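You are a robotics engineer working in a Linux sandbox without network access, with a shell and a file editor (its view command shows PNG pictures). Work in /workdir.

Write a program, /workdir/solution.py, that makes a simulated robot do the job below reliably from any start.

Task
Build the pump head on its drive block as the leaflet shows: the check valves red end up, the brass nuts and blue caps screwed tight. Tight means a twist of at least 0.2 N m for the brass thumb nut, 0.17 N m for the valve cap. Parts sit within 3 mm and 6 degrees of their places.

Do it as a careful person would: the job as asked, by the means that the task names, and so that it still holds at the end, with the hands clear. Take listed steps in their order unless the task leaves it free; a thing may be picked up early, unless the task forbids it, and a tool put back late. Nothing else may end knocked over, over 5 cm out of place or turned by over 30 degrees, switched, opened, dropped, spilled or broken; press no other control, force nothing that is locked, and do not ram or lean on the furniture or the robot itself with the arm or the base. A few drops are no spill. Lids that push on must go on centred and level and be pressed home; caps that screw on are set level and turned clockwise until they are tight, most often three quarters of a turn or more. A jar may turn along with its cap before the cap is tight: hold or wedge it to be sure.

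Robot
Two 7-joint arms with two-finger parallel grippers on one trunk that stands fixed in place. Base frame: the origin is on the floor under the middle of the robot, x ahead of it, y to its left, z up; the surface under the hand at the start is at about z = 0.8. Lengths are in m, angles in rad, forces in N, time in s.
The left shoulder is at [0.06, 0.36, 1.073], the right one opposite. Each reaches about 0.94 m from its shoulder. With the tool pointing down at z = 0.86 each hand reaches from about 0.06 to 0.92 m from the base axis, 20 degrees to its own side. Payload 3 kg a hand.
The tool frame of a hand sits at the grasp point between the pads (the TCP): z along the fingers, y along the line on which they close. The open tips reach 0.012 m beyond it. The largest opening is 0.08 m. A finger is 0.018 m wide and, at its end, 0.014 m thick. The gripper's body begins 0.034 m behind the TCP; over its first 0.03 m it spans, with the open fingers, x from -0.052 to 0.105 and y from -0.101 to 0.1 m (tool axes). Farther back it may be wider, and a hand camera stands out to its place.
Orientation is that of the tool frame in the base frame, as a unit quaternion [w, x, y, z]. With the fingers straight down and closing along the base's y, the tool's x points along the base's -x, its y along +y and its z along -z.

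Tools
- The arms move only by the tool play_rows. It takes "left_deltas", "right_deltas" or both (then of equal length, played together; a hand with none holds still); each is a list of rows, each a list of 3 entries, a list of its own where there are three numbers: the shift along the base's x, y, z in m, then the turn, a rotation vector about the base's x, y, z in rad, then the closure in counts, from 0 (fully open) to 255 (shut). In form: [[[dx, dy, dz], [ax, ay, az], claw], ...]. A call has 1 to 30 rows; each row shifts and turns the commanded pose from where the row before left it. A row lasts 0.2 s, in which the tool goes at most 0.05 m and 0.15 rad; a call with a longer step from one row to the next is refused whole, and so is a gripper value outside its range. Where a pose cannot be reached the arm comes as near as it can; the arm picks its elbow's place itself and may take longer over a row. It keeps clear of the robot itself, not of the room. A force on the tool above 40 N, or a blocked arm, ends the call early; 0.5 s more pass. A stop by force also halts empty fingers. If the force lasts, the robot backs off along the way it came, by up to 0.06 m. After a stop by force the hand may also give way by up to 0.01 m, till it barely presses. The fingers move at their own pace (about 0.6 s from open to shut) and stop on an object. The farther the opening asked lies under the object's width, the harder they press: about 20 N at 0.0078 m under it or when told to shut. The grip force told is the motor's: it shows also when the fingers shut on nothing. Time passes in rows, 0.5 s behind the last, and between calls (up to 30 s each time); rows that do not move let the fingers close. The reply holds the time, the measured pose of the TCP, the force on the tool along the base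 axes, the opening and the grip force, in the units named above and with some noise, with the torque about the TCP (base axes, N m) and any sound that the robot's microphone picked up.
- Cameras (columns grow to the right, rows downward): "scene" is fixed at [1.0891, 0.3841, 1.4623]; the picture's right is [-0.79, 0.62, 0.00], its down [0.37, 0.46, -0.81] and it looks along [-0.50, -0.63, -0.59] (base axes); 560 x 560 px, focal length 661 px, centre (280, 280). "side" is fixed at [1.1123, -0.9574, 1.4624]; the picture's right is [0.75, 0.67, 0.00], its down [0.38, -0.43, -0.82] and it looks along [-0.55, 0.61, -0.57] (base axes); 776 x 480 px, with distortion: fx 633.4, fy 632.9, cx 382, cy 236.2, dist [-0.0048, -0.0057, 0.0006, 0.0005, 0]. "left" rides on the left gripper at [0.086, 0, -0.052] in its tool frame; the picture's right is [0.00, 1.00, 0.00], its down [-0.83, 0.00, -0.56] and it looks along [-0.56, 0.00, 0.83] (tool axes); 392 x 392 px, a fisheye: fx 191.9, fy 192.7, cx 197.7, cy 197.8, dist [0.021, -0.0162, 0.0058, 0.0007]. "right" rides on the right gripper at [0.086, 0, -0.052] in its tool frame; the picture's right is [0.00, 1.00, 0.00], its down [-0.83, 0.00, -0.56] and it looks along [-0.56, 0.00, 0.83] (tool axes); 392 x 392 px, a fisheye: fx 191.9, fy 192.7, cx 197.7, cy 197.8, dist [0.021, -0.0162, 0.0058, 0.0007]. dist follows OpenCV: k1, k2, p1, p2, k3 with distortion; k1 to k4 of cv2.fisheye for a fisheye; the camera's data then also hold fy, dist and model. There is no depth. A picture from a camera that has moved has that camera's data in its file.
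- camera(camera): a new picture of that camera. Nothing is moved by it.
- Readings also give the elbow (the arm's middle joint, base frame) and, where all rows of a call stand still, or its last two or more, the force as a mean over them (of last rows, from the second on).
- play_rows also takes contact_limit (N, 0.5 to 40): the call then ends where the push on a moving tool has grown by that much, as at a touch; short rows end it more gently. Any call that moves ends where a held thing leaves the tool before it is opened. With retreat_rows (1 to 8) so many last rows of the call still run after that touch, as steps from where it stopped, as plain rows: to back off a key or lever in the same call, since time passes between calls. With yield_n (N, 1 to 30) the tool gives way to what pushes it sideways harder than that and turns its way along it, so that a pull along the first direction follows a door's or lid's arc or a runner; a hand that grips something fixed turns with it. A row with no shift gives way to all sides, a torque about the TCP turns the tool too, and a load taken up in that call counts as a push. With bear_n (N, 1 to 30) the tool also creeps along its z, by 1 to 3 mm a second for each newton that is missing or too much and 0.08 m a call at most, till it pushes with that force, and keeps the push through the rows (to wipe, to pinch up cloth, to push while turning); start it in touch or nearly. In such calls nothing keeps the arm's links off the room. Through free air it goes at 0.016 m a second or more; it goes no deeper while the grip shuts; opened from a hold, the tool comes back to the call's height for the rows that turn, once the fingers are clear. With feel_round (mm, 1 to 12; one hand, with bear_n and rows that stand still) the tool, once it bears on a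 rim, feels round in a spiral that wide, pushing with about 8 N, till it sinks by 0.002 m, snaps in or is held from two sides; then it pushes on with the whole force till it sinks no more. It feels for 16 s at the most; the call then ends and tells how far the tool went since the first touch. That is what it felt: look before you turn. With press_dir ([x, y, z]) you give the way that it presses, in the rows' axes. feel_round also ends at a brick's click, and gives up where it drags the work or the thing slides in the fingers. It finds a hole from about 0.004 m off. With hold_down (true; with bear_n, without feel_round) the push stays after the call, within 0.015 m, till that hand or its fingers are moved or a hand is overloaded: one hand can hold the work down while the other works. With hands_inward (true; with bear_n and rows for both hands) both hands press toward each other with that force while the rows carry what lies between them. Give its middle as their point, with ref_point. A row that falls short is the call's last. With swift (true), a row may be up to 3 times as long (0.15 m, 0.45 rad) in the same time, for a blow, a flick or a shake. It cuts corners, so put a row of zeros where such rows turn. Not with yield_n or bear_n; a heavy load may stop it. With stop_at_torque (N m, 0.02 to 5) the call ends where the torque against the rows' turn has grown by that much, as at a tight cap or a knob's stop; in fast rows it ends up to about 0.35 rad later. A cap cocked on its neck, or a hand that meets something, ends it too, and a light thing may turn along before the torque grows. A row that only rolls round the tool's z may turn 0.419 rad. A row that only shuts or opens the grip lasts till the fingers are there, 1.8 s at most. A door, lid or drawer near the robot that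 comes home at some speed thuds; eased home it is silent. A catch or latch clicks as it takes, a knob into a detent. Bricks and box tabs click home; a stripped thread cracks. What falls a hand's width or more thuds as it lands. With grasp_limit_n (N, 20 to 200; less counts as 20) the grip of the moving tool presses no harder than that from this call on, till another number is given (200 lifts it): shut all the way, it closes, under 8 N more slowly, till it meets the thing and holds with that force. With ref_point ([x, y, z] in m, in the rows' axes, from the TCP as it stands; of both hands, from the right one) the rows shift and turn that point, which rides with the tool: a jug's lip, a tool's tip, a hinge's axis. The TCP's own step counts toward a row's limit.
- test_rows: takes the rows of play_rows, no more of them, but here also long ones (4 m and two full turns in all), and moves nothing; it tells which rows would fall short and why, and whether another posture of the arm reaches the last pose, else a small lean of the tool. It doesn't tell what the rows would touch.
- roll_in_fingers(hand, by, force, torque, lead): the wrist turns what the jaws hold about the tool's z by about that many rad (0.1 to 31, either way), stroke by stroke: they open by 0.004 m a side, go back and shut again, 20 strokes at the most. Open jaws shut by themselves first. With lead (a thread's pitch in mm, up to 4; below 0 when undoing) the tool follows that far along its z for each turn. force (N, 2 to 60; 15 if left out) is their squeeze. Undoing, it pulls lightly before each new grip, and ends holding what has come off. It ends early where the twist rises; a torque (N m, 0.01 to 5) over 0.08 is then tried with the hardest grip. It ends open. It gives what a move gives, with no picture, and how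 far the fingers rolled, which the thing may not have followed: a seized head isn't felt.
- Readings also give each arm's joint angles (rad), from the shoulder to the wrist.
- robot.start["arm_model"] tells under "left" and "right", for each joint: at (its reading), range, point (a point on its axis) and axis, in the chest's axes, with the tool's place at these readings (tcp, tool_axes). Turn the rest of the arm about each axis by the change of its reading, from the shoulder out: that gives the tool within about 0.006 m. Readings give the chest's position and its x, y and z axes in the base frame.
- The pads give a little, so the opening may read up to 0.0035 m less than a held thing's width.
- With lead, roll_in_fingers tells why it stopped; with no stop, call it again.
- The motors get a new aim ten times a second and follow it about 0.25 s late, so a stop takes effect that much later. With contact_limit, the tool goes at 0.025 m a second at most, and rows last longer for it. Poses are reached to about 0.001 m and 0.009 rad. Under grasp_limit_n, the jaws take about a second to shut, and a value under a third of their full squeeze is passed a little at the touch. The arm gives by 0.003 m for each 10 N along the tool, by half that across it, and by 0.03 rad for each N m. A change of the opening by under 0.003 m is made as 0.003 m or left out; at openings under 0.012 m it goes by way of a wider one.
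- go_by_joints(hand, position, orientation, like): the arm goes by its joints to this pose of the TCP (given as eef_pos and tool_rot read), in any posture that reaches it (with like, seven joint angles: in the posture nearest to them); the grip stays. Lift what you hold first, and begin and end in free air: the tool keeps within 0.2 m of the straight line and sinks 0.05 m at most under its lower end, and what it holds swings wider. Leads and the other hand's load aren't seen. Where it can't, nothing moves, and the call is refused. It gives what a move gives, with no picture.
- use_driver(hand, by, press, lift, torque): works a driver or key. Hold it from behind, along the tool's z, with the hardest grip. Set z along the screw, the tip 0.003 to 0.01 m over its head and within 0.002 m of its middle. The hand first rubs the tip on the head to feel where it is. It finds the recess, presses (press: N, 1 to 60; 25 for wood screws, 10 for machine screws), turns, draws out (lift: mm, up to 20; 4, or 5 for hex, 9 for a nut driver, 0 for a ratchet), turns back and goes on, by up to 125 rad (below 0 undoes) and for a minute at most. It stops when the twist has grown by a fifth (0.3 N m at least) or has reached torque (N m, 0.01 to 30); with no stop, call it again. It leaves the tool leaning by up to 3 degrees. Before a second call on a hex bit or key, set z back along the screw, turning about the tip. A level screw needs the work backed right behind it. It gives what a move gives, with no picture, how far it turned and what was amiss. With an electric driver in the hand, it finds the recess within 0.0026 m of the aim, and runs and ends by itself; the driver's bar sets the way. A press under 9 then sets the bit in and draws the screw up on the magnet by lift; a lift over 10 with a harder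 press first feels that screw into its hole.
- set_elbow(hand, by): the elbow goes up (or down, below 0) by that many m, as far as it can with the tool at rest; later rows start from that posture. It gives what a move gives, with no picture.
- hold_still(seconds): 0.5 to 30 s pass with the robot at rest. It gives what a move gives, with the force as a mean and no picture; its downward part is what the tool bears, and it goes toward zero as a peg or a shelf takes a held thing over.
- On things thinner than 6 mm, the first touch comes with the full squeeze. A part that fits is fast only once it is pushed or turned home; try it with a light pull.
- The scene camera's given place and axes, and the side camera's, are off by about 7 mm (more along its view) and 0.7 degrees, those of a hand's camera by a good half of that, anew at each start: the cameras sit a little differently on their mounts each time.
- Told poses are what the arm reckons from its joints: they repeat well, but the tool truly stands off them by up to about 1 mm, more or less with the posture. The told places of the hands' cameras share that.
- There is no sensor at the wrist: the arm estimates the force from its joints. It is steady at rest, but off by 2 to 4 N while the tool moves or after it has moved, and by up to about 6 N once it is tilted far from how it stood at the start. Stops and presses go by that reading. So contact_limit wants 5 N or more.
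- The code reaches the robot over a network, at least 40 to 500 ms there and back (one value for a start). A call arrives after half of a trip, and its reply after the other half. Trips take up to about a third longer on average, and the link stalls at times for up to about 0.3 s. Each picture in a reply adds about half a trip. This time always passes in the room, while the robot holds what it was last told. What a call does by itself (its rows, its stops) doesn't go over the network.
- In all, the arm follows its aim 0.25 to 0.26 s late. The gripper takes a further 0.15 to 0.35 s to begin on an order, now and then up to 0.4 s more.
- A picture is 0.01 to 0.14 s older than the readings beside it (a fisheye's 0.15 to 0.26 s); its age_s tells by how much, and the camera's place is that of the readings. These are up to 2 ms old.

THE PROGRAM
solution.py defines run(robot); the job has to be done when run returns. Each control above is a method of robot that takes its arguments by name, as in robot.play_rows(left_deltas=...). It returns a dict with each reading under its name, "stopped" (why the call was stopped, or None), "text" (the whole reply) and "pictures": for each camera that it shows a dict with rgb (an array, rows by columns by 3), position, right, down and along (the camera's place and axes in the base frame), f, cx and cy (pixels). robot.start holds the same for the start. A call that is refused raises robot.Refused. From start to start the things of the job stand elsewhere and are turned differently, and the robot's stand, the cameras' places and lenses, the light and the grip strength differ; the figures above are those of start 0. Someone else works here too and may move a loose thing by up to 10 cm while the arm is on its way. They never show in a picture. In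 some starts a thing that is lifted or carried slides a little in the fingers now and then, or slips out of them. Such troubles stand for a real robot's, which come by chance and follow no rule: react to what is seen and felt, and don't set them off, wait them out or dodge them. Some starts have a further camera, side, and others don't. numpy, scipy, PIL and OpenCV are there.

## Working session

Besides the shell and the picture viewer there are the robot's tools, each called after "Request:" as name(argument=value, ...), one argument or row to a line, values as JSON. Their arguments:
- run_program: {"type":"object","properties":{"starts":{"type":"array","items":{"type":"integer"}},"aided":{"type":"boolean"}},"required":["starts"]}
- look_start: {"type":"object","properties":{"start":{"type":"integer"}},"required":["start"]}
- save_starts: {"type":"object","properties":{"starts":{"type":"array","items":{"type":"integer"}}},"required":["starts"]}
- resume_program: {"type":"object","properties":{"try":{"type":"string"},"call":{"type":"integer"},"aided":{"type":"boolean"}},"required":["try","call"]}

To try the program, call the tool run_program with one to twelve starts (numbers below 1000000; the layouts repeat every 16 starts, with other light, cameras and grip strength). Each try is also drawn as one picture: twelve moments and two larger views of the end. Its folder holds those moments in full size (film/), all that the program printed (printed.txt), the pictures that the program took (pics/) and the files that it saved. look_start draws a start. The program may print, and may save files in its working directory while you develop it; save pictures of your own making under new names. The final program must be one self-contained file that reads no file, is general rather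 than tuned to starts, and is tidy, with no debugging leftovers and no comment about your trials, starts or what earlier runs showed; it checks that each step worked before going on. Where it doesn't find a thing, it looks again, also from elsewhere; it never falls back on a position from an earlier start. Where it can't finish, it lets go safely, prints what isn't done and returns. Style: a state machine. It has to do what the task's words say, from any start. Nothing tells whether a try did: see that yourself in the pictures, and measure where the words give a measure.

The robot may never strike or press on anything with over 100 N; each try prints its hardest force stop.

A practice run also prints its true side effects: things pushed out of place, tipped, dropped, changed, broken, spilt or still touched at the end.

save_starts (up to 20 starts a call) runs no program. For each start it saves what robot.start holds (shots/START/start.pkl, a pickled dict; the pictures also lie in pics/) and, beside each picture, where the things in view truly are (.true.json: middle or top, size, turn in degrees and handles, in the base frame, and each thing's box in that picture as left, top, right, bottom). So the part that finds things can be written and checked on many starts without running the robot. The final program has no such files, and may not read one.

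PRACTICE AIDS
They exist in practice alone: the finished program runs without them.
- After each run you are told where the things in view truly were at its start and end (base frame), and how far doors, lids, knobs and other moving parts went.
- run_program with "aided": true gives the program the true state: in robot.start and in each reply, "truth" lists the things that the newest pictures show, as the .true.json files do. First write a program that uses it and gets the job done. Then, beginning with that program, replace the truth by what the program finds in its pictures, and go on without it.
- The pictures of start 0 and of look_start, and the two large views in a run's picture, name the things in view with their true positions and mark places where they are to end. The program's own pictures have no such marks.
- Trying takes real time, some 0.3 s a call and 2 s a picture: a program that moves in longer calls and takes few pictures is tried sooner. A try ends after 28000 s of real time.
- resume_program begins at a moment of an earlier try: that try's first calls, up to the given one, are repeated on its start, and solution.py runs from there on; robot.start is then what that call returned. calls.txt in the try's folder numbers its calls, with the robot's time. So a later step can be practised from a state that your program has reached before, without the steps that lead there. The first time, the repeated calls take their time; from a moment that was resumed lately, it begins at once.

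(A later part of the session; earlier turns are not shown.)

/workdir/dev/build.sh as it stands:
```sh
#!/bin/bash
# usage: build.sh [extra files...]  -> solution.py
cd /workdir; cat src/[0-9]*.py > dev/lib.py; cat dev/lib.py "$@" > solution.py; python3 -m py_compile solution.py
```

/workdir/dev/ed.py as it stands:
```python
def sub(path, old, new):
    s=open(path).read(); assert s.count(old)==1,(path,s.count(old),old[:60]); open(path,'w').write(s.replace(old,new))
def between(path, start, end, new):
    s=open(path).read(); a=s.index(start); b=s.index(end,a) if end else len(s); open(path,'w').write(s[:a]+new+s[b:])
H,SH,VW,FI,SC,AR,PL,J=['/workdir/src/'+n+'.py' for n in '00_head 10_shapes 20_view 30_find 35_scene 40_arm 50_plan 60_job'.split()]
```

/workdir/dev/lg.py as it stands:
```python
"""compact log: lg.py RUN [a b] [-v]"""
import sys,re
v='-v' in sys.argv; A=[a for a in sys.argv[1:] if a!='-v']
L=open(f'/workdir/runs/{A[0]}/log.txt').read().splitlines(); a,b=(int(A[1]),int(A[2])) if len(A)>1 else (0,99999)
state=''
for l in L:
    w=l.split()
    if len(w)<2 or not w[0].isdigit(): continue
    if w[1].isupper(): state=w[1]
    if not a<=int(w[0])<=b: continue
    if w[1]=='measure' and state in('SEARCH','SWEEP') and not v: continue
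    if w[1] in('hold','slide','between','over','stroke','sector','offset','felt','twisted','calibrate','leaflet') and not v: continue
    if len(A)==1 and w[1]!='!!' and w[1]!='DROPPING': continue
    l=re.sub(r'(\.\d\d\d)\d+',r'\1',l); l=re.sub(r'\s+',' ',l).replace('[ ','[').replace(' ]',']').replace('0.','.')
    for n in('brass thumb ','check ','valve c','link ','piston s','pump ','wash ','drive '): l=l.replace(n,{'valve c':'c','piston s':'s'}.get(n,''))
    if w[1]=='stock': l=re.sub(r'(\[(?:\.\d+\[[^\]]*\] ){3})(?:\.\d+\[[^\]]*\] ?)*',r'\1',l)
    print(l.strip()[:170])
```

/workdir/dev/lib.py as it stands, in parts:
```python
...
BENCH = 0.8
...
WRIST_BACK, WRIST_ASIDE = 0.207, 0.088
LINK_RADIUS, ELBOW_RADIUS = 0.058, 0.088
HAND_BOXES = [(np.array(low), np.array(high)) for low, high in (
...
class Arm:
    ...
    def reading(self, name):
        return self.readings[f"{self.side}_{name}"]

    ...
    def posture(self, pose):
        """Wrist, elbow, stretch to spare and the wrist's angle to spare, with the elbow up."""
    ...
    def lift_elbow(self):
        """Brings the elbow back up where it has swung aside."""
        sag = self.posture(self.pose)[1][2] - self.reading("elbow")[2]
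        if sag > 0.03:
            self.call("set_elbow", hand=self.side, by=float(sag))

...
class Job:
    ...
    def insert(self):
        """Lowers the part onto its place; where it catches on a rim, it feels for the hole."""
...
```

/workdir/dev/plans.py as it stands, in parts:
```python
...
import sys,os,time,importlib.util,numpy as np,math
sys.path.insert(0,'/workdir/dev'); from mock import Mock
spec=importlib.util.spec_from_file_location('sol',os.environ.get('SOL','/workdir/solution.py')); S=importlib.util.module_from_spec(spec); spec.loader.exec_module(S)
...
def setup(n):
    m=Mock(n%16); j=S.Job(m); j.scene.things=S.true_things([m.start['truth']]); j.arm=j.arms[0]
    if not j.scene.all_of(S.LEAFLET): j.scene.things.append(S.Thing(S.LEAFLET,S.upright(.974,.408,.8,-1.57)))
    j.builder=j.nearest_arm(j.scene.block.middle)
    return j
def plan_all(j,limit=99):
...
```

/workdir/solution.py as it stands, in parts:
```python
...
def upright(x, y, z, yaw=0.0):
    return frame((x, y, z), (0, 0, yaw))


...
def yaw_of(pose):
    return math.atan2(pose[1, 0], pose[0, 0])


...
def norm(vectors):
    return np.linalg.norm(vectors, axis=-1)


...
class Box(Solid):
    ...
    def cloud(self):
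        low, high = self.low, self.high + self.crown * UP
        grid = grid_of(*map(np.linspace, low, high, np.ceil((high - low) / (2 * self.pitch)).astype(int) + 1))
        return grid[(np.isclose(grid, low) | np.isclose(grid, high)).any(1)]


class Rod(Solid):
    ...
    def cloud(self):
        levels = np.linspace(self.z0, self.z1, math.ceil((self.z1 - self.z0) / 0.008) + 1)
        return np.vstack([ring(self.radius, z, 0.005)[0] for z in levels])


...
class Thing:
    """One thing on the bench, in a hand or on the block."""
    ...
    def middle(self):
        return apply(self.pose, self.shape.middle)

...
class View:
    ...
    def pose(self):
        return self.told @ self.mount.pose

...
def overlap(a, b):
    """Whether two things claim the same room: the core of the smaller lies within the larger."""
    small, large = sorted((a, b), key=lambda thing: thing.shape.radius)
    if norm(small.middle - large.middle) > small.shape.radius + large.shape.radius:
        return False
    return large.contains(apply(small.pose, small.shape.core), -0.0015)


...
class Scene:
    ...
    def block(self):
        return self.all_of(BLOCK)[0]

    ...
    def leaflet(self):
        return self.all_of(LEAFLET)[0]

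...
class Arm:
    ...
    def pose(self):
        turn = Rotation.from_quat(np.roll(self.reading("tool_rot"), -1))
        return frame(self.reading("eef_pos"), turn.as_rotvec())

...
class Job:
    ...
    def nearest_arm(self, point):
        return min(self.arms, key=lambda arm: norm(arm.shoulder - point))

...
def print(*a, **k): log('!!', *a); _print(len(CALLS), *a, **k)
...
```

```bash
cd /workdir && cat > /tmp/e.py <<'EOF'
import sys; sys.path.insert(0,'/workdir/dev')
from ed import *
sub(AR,'''        """Brings the elbow back up where it has swung aside."""
        sag = self.posture(self.pose)[1][2] - self.reading("elbow")[2]
        if sag > 0.03:
''','''        """Brings the elbow back up where it has swung aside.  The lower it is, the more that matters."""
        highest = self.posture(self.pose)[1][2]
        sag = highest - self.reading("elbow")[2]
        if sag > (0.03 if highest > BENCH + 0.44 else 0.009):
''')
sub(AR,'0.058, 0.088','0.058, 0.093')
EOF
python3 /tmp/e.py; dev/build.sh dev/rec.py; for r in 50 56 60 61 62 63; do echo == $r; python3 dev/lg.py 029_start$r; done; python3 dev/lg.py 029_start50 960 1000;  python3 dev/lg.py 029_start61 1140 1340; python3 dev/lg.py 029_start62 235 275 -v
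```

```text
== 50
973 !! the cap is not where it was
1234 !! all parts are fitted
== 56
771 !! carry: the valve has left the fingers
1274 !! all parts are fitted
== 60
337 !! carry: the head has left the fingers
1344 !! all parts are fitted
== 61
1168 !! set_down: the capillary has left the fingers
1232 !! set_down: the capillary has left the fingers
1290 !! pick: something is in the way of the capillary
1384 !! all parts are fitted
== 62
249 !! pick: the seal is not between the fingers
1296 !! all parts are fitted
== 63
256 !! carry: the plate has left the fingers
1410 !! all parts are fitted
967 measure block [.1 -. .2] merit .77 [#188 #189 #190] <true [-.2 .4 -.7] z.8 yaw89 tilt0>
967 seated .794 [.000 .000 -.000] [#188 #189 #190] <true [-.3 .2 -.4] z.904 yaw-139 tilt0>
967 PLAN t1720 cap@[.816 -.132 .8]/.0
967 APPROACH t1720 cap@[.816 -.132 .8]/.0 right [.817 -.132 .824 4.189 . .] spot None
973 measure cap [2.8 -.6 -.] merit .01 [#191 #192 #193] <true [-62.6 -33.9 .] z.8 yaw-150 tilt0>
973 !! the cap is not where it was
973 SEARCH t1732 cap@[.816 -.132 .8]/.0
983 stock cap [.75[.757 -.167] .60[.757 -.167] .40[.755 -.165] ] <true [-59.8 -34.6 -.] z.8 yaw-150 tilt0>
983 EXAMINE t1748 cap@[.757 -.167 .8]/.0
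993 stock cap [.73[.757 -.167] .59[.757 -.167] .38[.759 -.167] ] <true [-.1 .4 -.] z.8 yaw-150 tilt0>
993 PLAN t1779 cap@[.757 -.167 .8]/-.0
993 APPROACH t1779 cap@[.757 -.167 .8]/-.0 right [.757 -.167 .824 4.189 . .] spot None
999 measure cap [-. .5 -.1] merit .76 [#203 #204 #205] <true [-.4 -.1 .1] z.8 yaw-150 tilt0>
999 PICK t1791 cap@[.757 -.166 .8]/-.0
1140 INSPECT t1696 cap@[.578 -.076 .904]/-8.6
1148 measure block [-.5 .3 -.4] merit .77 [#204 #205 #206] <true [.9 .8 -.1] z.8 yaw141 tilt0>
1148 seated .758 [.000 .000 .] [#204 #205 #206] <true [.7 1.1 -.1] z.904 yaw103 tilt0>
1148 PLAN t1708 capillary@[.682 .255 .8]/129.2
1148 APPROACH t1708 capillary@[.682 .255 .8]/129.2 left [.683 .255 .825 .684 . .] spot (array([.48, .26, .8]), .0, array([.48, .26, .82, .68, -. , .]))
1157 measure capillary [-.1 .9 .1] merit .72 [#207 #208 #209] <true [.3 . -.5] z.8 yaw-51 tilt0>
1157 PICK t1728 capillary@[.682 .256 .8]/129.1
1168 SET_DOWN t1740 capillary@[.683 .255 .825]/129.0 left [.683 .256 .825 .682 -. .] spot (array([.48, .26, .8]), .0, array([.48, .26, .82, .68, -. , .]))
1168 !! set_down: the capillary has left the fingers
1168 RECOVER t1742 capillary@[.646 .256 .859]/129.0
1169 SEARCH t1744 capillary@[.646 .256 .859]/129.0
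1180 stock capillary [.66[.631 .234] .47[.643 .226] .33[.635 .232] ] <true [-15.8 -22.5 -76.3] z.8 yaw-125 tilt90>
1180 EXAMINE t1757 capillary@[.650 .220 .806]/-125.0
1193 stock capillary [.58[.63 .235] .43[.643 .226] .27[.659 .276] ] <true [-.1 .3 -.5] z.8 yaw-125 tilt90>
1193 PLAN t1789 capillary@[.649 .221 .806]/-125.0
1193 APPROACH t1789 capillary@[.649 .221 .806]/-125.0 left [.649 .252 .814 2.53 . .] spot (array([.459, .207, .806]), 1.57, array([.46, .24, .81, 2.53, -. , .]))
1199 measure capillary [-.1 .3 .9] merit .58 [#221 #222 #223] <true [.6 -1.2 -1.3] z.8 yaw-125 tilt90>
1199 PICK t1807 capillary@[.649 .221 .806]/-125.1
1210 SET_DOWN t1819 capillary@[.649 .221 .830]/-125.4 left [.649 .253 .814 2.528 -. .] spot (array([.459, .207, .806]), 1.57, array([.46, .24, .81, 2.53, -. , .]))
1214 PLAN t1830 capillary@[.459 .206 .806]/-125.0
1214 APPROACH t1830 capillary@[.459 .206 .806]/-125.0 right [.438 .221 .817 2.53 -.48 .] spot (array([.82, -.24, .8]), .0, array([.81, -.25, .83, .96, 1.06, .]))
1221 measure capillary [.4 -2.7 .5] merit .61 [#226 #227 #228] <true [.6 .7 -1.] z.8 yaw-125 tilt90>
1221 PICK t1846 capillary@[.459 .203 .806]/-125.2
1231 SET_DOWN t1858 capillary@[.459 .204 .831]/-125.0 right [.439 .218 .817 2.528 -.48 .] spot (array([.82, -.24, .8]), .0, array([.81, -.25, .83, .96, 1.06, .]))
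1232 !! set_down: the capillary has left the fingers
1232 RECOVER t1866 capillary@[.808 -.23 .940]/147.4
1233 SEARCH t1868 capillary@[.808 -.23 .940]/147.4
1244 stock capillary [.66[.841 -.26] .47[.85 -.271] .31[.845 -.264] ] <true [32.7 -3.4 -158.2] z.8 yaw-140 tilt90>
1244 EXAMINE t1881 capillary@[.856 -.277 .806]/-139.8
1255 stock capillary [.63[.841 -.26] .45[.85 -.27] .31[.803 -.292] ] <true [.5 .9 -.5] z.8 yaw-140 tilt90>
1255 PLAN t1911 capillary@[.856 -.277 .806]/-139.8
1255 APPROACH t1911 capillary@[.856 -.277 .806]/-139.8 right [.844 -.263 .815 -.869 .2 .] spot (array([.842, -.268, .806]), 1.57, array([.82, -.26, .82, -.35, .2 , .]))
1263 measure capillary [-.2 .4 -.3] merit .69 [#240 #241 #242] <true [1.1 .5 -.1] z.8 yaw-140 tilt90>
1263 PICK t1930 capillary@[.856 -.277 .806]/-139.5
1272 SET_DOWN t1940 capillary@[.856 -.276 .831]/-139.4 right [.843 -.262 .815 -.864 .2 .] spot (array([.842, -.268, .806]), 1.57, array([.82, -.26, .82, -.35, .2 , .]))
1276 PLAN t1950 capillary@[.842 -.267 .806]/-109.8
1276 APPROACH t1950 capillary@[.842 -.267 .806]/-109.8 right [.818 -.259 .817 2.796 -.53 .] spot (array([.82, -.48, .8]), .0, array([.81, -.47, .83, -.87, 1.04, .]))
1286 measure capillary [.2 -.6 .3] merit .58 [#245 #246 #247] <true [.8 1.6 -.9] z.8 yaw-110 tilt90>
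1286 PICK t1967 capillary@[.842 -.268 .806]/-109.7
1290 !! pick: something is in the way of the capillary
1290 RECOVER t1975 capillary@[.842 -.268 .806]/-109.7
1291 SEARCH t1976 capillary@[.842 -.268 .806]/-109.7
1301 PLAN t1989 capillary@[.842 -.268 .806]/-109.7
1301 APPROACH t1989 capillary@[.842 -.268 .806]/-109.7 right [.816 -.259 .816 -.345 .9 .] spot (array([.82, -.48, .8]), .0, array([.81, -.48, .83, 2.8 , -.64, .]))
1310 measure capillary [-.2 -.6 -.9] merit .68 [#253 #254 #255] <true [1.2 1.9 .5] z.8 yaw-110 tilt90>
1310 PICK t2010 capillary@[.841 -.268 .806]/-109.9
1318 SET_DOWN t2019 capillary@[.841 -.269 .831]/-109.7 right [.816 -.26 .816 -.347 .9 .] spot (array([.82, -.48, .8]), .0, array([.81, -.48, .83, 2.8 , -.64, .]))
1324 PLAN t2036 capillary@[.82 -.48 .8]/7.3
1324 APPROACH t2036 capillary@[.82 -.48 .8]/7.3 right [.82 -.48 .825 2.797 . .] spot None
1331 measure capillary [-.8 -.1 .1] merit .70 [#258 #259 #260] <true [.8 1.1 -.5] z.8 yaw71 tilt1>
1331 PICK t2044 capillary@[.819 -.480 .8]/7.8
1340 CARRY t2054 capillary@[.819 -.480 .824]/7.8
237 measure block [-.4 .2 .6] merit .71 [#81 #82 #83] <true [.7 -. -1.1] z.8 yaw105 tilt0>
237 offset .826 [-. .000 .] <true [.3 -.3 -.4] z.868 yaw-60 tilt0>
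237 seated .805 [.000 -.000 .000] [#81 #82 #83] <true [.3 -.3 -.4] z.868 yaw-60 tilt0>
237 PLAN t422 seal@[.428 -.016 .8]/-.0
237 APPROACH t422 seal@[.428 -.016 .8]/-.0 right [.428 -.016 .814 4.712 . .] spot None
243 measure seal [-.6 .1 .5] merit .53 [#84 #85 #86] <true [-6.6 -56.8 -.9] z.8 yaw123 tilt0>
243 PICK t434 seal@[.427 -.016 .8]/-.0
249 between sup .00 #87 <true [-6.6 -56.8 -.4] z.8 yaw123 tilt0>
249 !! pick: the seal is not between the fingers
249 RECOVER t442 seal@[.427 -.016 .8]/-.0
250 SEARCH t444 seal@[.427 -.016 .8]/-.0
261 measure seal [-5.2 -2. .] merit .00 [#89 #90 #91 #92] <true [-55.4 -54.8 -.4] z.8 yaw123 tilt0>
261 stock seal [.76[.367 -.073] .50[.366 -.074] .49[.366 -.074] ] <true [-6.6 -56.8 -.4] z.8 yaw123 tilt0>
261 EXAMINE t458 seal@[.367 -.073 .8]/.0
272 stock seal [.75[.367 -.073] .50[.367 -.073] .50[.367 -.073] ] <true [. . -.4] z.8 yaw123 tilt0>
272 PLAN t488 seal@[.367 -.072 .8]/-.0
272 APPROACH t488 seal@[.367 -.072 .8]/-.0 right [.367 -.073 .814 4.712 . .] spot None
```

```bash
cd /workdir && export OMP_NUM_THREADS=1 && (timeout 500 python3 dev/plans.py 0 1 2 3 4 5 6 7 > /tmp/p1.txt 2>&1 & timeout 500 python3 dev/plans.py 8 9 10 11 12 13 14 15 > /tmp/p2.txt 2>&1; wait); cat /tmp/p1.txt /tmp/p2.txt | sed -E 's/->\([^)]*\)//g; s/\[[^]]*\]//g'; grep -v "^ok" /tmp/f8.txt
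```

```text
0 0s cap(0.80,-0.08,r0.79) r l0.00
1 28s seal(0.90,0.04,r0.90) 14s l l0.70; LEAFLET for seal(0.93,-0.23,r0.88) 13s ; seal(0.93,-0.23,r0.88) r l0.48; cap(0.90,0.14,r0.87) l l0.48; BACK 
2 8s LEAFLET for plate(0.94,-0.44,r0.89) 4s ; **plate(0.94,-0.44,r0.89) 4s drag; BACK 
3 9s LEAFLET for plate(0.93,-0.28,r0.88) 5s ; plate(0.93,-0.28,r0.88) r l0.48; seal(0.89,-0.02,r0.89) r l0.58; seal(0.73,0.18,r0.69) l l0.00; nut(0.86,-0.19,r0.82) r l-0.20; valve(0.85,0.06,r0.84) l l-0.20; capillary(0.67,0.14,r0.65) r l0.00; BACK 
4 2s seal(0.74,0.09,r0.74) direct l0.20; nut(0.83,-0.18,r0.79) r l-0.20; cap(0.45,-0.23,r0.41) r l0.20
5 4s seal(0.77,0.21,r0.72) l l0.00; nut(0.77,-0.01,r0.80) l l0.00; valve(0.73,0.12,r0.71) l l0.00; cap(0.82,-0.07,r0.82) r l0.35; capillary(0.85,0.06,r0.85) 2s l l0.35
6 3s piston(0.78,-0.05,r0.78) direct l-0.20; piston(0.78,-0.10,r0.77) r l0.00; seal(0.86,-0.19,r0.82) r l-0.20; valve(0.63,-0.27,r0.58) r l0.00; cap(0.82,0.05,r0.82) 2s l l0.20
7 25s LEAFLET for valve(0.91,-0.09,r0.89) 24s ; valve(0.91,-0.09,r0.89) r l0.58; BACK 
8 8s seal(0.80,-0.10,r0.78) direct l-0.20; nut(0.84,-0.02,r0.85) l l0.48; valve(0.69,0.15,r0.67) l l0.00; cap(0.78,0.07,r0.78) l l0.00; capillary(0.67,0.23,r0.62) 4s l l0.00
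9 29s plate(0.59,-0.46,r0.54) r l0.00 ROLL-0.12; seal(0.85,0.14,r0.82) l l-0.20; nut(0.56,-0.21,r0.52) r l0.20; LEAFLET for nut(0.92,-0.18,r0.88) 25s ; nut(0.92,-0.18,r0.88) r l-0.53; valve(0.87,0.02,r0.88) r l0.70; BACK 
10 2s cap(0.86,-0.25,r0.81) r l0.20 ROLL0.12; capillary(0.51,-0.17,r0.49) direct l0.20
11 4s seal(0.79,-0.04,r0.80) direct l0.20; seal(0.68,0.20,r0.64) l l0.00; head(0.83,-0.11,r0.81) r l0.35; valve(0.74,0.03,r0.76) direct l-0.20; capillary(0.88,-0.04,r0.88) 3s l l0.48
12 59s plate(0.88,-0.43,r0.83) r l0.35; seal(0.76,0.06,r0.76) l l0.00; valve(0.81,-0.10,r0.79) direct l-0.20; valve(0.68,0.11,r0.66) direct l0.20; LEAFLET for cap(0.93,-0.30,r0.88) 55s ; cap(0.87,-0.13,r0.84) r l-0.20; cap(0.93,-0.30,r0.88) r l0.48; capillary(0.55,0.06,r0.57) r l0.00; BACK 
13 5s seal(0.74,0.27,r0.69) l l0.00; cap(0.79,-0.05,r0.79) r l-0.20; cap(0.86,0.17,r0.83) l l-0.20; capillary(0.68,0.26,r0.63) 3s l l0.00
14 20s nut(0.55,-0.38,r0.49) r l0.35; valve(0.86,-0.12,r0.84) 17s r l0.48 ROLL0.12; valve(0.72,0.14,r0.70) l l0.00; cap(0.83,-0.26,r0.78) r l0.20; cap(0.82,-0.08,r0.81) r l0.35
15 33s seal(0.49,-0.22,r0.45) direct l-0.20; seal(0.80,0.08,r0.79) l l0.00; LEAFLET for nut(0.90,-0.53,r0.86) 29s ; nut(0.90,-0.53,r0.86) r l0.35; valve(0.74,0.10,r0.72) direct l-0.20; cap(0.88,-0.18,r0.84) r l-0.20; cap(0.92,-0.06,r0.91) r l0.80; BACK 
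BAD 028_37_0247_s_piston true t90 15s good 0.35/t90/z0/d1 | bad 0.41/t90/z15/d129 0.41/t36/z12/d112
BAD 028_42_0109_s_piston true t73 27s good 0.41/t71/z0/d2 | bad 0.42/t102/z2/d182 0.41/t106/z1/d182
BAD 028_43_0320_s_cap true t0 30s good 0.31/t0/z0/d1 | bad 0.26/t180/z0/d1 0.21/t90/z0/d4
BAD 028_43_0367_e_cap true t0 20s good 0.24/t0/z0/d1 | bad 0.20/t180/z0/d1 0.18/t90/z0/d4
BAD 028_43_0863_s_cap true t12 13s good  | bad 0.27/t0/z0/d3 0.24/t90/z0/d10
BAD 028_47_0114_s_piston true t54 16s good 0.42/t51/z0/d2 | bad 0.48/t90/z20/d280 0.46/t115/z3/d181
BAD 028_47_0143_e_piston true t54 6s good 0.34/t50/z0/d3 | bad 0.41/t32/z17/d214 0.41/t32/z17/d212
BAD 028_47_0317_e_piston true t90 4s good 0.37/t90/z0/d2 | bad 0.37/t103/z3/d6 0.32/t90/z20/d168
BAD 028_47_0561_s_head true t90 23s good  | bad 0.30/t107/z1/d32 0.29/t90/z18/d389
BAD 028_47_0646_s_capillary true t59 68s good 0.35/t62/z0/d4 | bad 0.39/t48/z0/d6 0.39/t0/z0/d16
197 of 207
```

```bash
cd /workdir && cat dev/far.py | head -50; ls runs | grep -c . ; dev/build.sh dev/rec.py
```

```text
import sys; sys.path.insert(0,'/workdir/dev')
from plans import *
np.set_printoptions(precision=3,suppress=True,linewidth=200)
for n in range(16):
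    j=setup(n); L=j.scene.all_of(S.LEAFLET)[0]; lc=L.cloud(); top=lc[lc[:,2]>lc[:,2].max()-.003]
    print(n,'leaflet',L.pose[:2,3].round(3),round(math.degrees(S.yaw_of(L.pose))),'top',top.min(0),top.max(0))
    for f in S.FITTINGS:
        for p in j.scene.all_of(f.shape):
            a=j.nearest_arm(p.middle); r=S.norm((p.middle-a.shoulder)[:2])
            if r<0.8: continue
            res=[]
            for arm in j.arms:
                out=S.bearing(arm.shoulder,p.middle)
                for lean in (0.2,0.35,.48,.58,.7,.8,.9,1.0):
                    st=S.stance_at(S.apply(p.pose,(0,0,f.grip-S.PAD)),out,lean); st[:3]-=S.PAD*S.pose_of(st)[:3,2]
                    st=S.over_bench(arm,st,f.width+S.PLAY)
                    if arm.spare_reach(st)>0.003:
                        g=arm.room(st,lc,0.03)[0]; res.append(f"{arm.side[0]}{lean}:{g*1e3:.0f}")
            if any(int(x.split(':')[1])<8 for x in res): print('    ',p.shape.name,p.middle[:2],f'r{r:.3f}',' '.join(res))
94
```

```bash
cd /workdir && cat > dev/mix.py <<'EOF'
"""new layouts mixed from the known ones, planned offline:  mix.py seed count"""
import sys; sys.path.insert(0,'/workdir/dev')
from plans import *
from scipy.spatial import KDTree
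L=[setup(n) for n in range(16)]
def side(j): return math.copysign(1,j.scene.leaflet.middle[1])
def mirrored(t,s): 
    p=t.pose; return S.Thing(t.shape,S.upright(p[0,3],p[1,3]*s,p[2,3],S.yaw_of(p)))
def make(seed):
    rng=np.random.default_rng(seed); n=seed%16; j=setup(n); sc=j.scene
    keep=[t for t in sc.things if t.shape in (S.BLOCK,S.LEAFLET,S.PISTON_HOLDER,S.VALVE_HOLDER,S.PISTON)]
    def free(t,others,gap):
        return KDTree(np.vstack([o.cloud() for o in others])[:,:2]).query(t.cloud()[:,:2])[0].min()>gap and not any(S.overlap(t,o) for o in others)
    b=sc.block
    for _ in range(200):
        t=S.Thing(S.BLOCK,S.upright(*(b.pose[:2,3]+rng.normal(0,.03,2)),.8,rng.uniform(-3.14,3.14)))
        if free(t,[k for k in keep if k is not b],.03): b.pose=t.pose; break
    for shape in (S.PLATE,S.HEAD,S.LINK,S.CAP,S.CAP,S.NUT,S.NUT,S.SEAL,S.SEAL,S.VALVE,S.VALVE):
        for _ in range(500):
            o=L[rng.integers(16)]; kinds=(S.PLATE,S.HEAD) if shape in (S.PLATE,S.HEAD) else (S.LINK,S.CAP,S.NUT,S.SEAL,S.VALVE)
            src=rng.choice([t for t in o.scene.things if t.shape in kinds]); xy=src.pose[:2,3]*[1,side(o)*side(j)]+rng.normal(0,.02,2)
            t=S.Thing(shape,S.upright(*xy,.8,rng.uniform(-3.14,3.14)))
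            if min(S.norm((t.middle-a.shoulder)[:2]) for a in j.arms)<.915 and free(t,keep,.022): keep.append(t); break
    sc.things=keep; j.builder=j.nearest_arm(b.middle); return j
if __name__=='__main__':
  a,c=int(sys.argv[1]),int(sys.argv[2])
  for seed in range(a,a+c):
    j=make(seed); t0=time.time(); b=j.scene.block.pose
    try: out=plan_all(j)
    except Exception as e: out=[f'**EXC {e!r}']
    print(seed,f'{time.time()-t0:.0f}s',f'blk({b[0,3]:.2f},{b[1,3]:.2f},{math.degrees(S.yaw_of(b)):.0f})','; '.join(o for o in out if '**' in o or 'LEAF' in o),flush=True)
EOF
export OMP_NUM_THREADS=1; cp solution.py /tmp/sol_a.py; (SOL=/tmp/sol_a.py nohup timeout 3400 python3 dev/mix.py 0 200 > /tmp/mix.txt 2>&1 &); sleep 45; cat /tmp/mix.txt; python3 - <<'EOF'
import sys; sys.path.insert(0,'/workdir/dev')
from plans import *
from scipy.spatial import KDTree
for n in range(16):
    j=setup(n); T=j.scene.things
    g=sorted((KDTree(j.scene.cloud(t)[:,:2]).query(t.cloud()[:,:2])[0].min(),t.shape.name.split()[-1]) for t in T if t.shape not in (S.PISTON,S.PISTON_HOLDER))
    print(n,j.scene.block.pose[:2,3].round(2),j.scene.leaflet.pose[:2,3].round(2),[(round(a*1e3),b) for a,b in g[:4]])
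EOF
```

```text
0 2s blk(0.62,-0.28,-165) 
1 1s blk(0.68,-0.27,-128) 
2 6s blk(0.67,-0.32,113) LEAFLET for head(0.94,-0.24,r0.89) 3s [ 0.47 -0.28  0.89 -2.53  0.95  1.03]; **head(0.94,-0.24,r0.89) 3s drag
3 27s blk(0.71,-0.27,108) LEAFLET for seal(0.87,-0.15,r0.84) 14s [ 0.46 -0.17  0.92  0.63 -0.95 -1.03]
0 [ 0.62 -0.28] [ 0.4  -0.58] [(24, 'head'), (24, 'leaflet'), (27, 'block'), (27, 'nut')]
1 [ 0.66 -0.3 ] [ 0.43 -0.41] [(40, 'head'), (40, 'leaflet'), (43, 'block'), (48, 'plate')]
2 [ 0.66 -0.31] [ 0.42 -0.48] [(26, 'block'), (26, 'seal'), (39, 'nut'), (39, 'nut')]
3 [ 0.65 -0.19] [ 0.43 -0.37] [(20, 'leaflet'), (20, 'nut'), (22, 'capillary'), (38, 'seal')]
4 [ 0.56 -0.26] [ 0.38 -0.51] [(22, 'block'), (22, 'leaflet'), (30, 'seal'), (39, 'valve')]
5 [ 0.67 -0.13] [ 0.43 -0.42] [(40, 'block'), (41, 'cap'), (41, 'valve'), (42, 'nut')]
6 [0.72 0.13] [0.97 0.41] [(26, 'block'), (26, 'cap'), (36, 'leaflet'), (36, 'plate')]
7 [ 0.73 -0.25] [ 0.44 -0.52] [(21, 'nut'), (21, 'seal'), (26, 'leaflet'), (26, 'plate')]
8 [ 0.59 -0.17] [ 0.36 -0.4 ] [(19, 'block'), (19, 'leaflet'), (22, 'cap'), (27, 'seal')]
9 [ 0.71 -0.22] [ 0.43 -0.43] [(26, 'leaflet'), (26, 'nut'), (30, 'cap'), (33, 'seal')]
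10 [ 0.69 -0.2 ] [ 0.38 -0.42] [(28, 'capillary'), (28, 'seal'), (31, 'leaflet'), (36, 'head')]
11 [ 0.54 -0.11] [ 0.42 -0.41] [(21, 'head'), (21, 'valve'), (25, 'cap'), (30, 'plate')]
12 [ 0.68 -0.17] [ 0.42 -0.42] [(11, 'capillary'), (34, 'head'), (34, 'leaflet'), (39, 'nut')]
13 [ 0.6  -0.09] [ 0.36 -0.32] [(23, 'valve'), (23, 'head'), (23, 'plate'), (31, 'seal')]
14 [ 0.68 -0.24] [ 0.42 -0.4 ] [(22, 'leaflet'), (22, 'nut'), (25, 'cap'), (25, 'nut')]
15 [ 0.79 -0.38] [ 0.42 -0.48] [(28, 'capillary'), (42, 'leaflet'), (42, 'seal'), (51, 'plate')]
```

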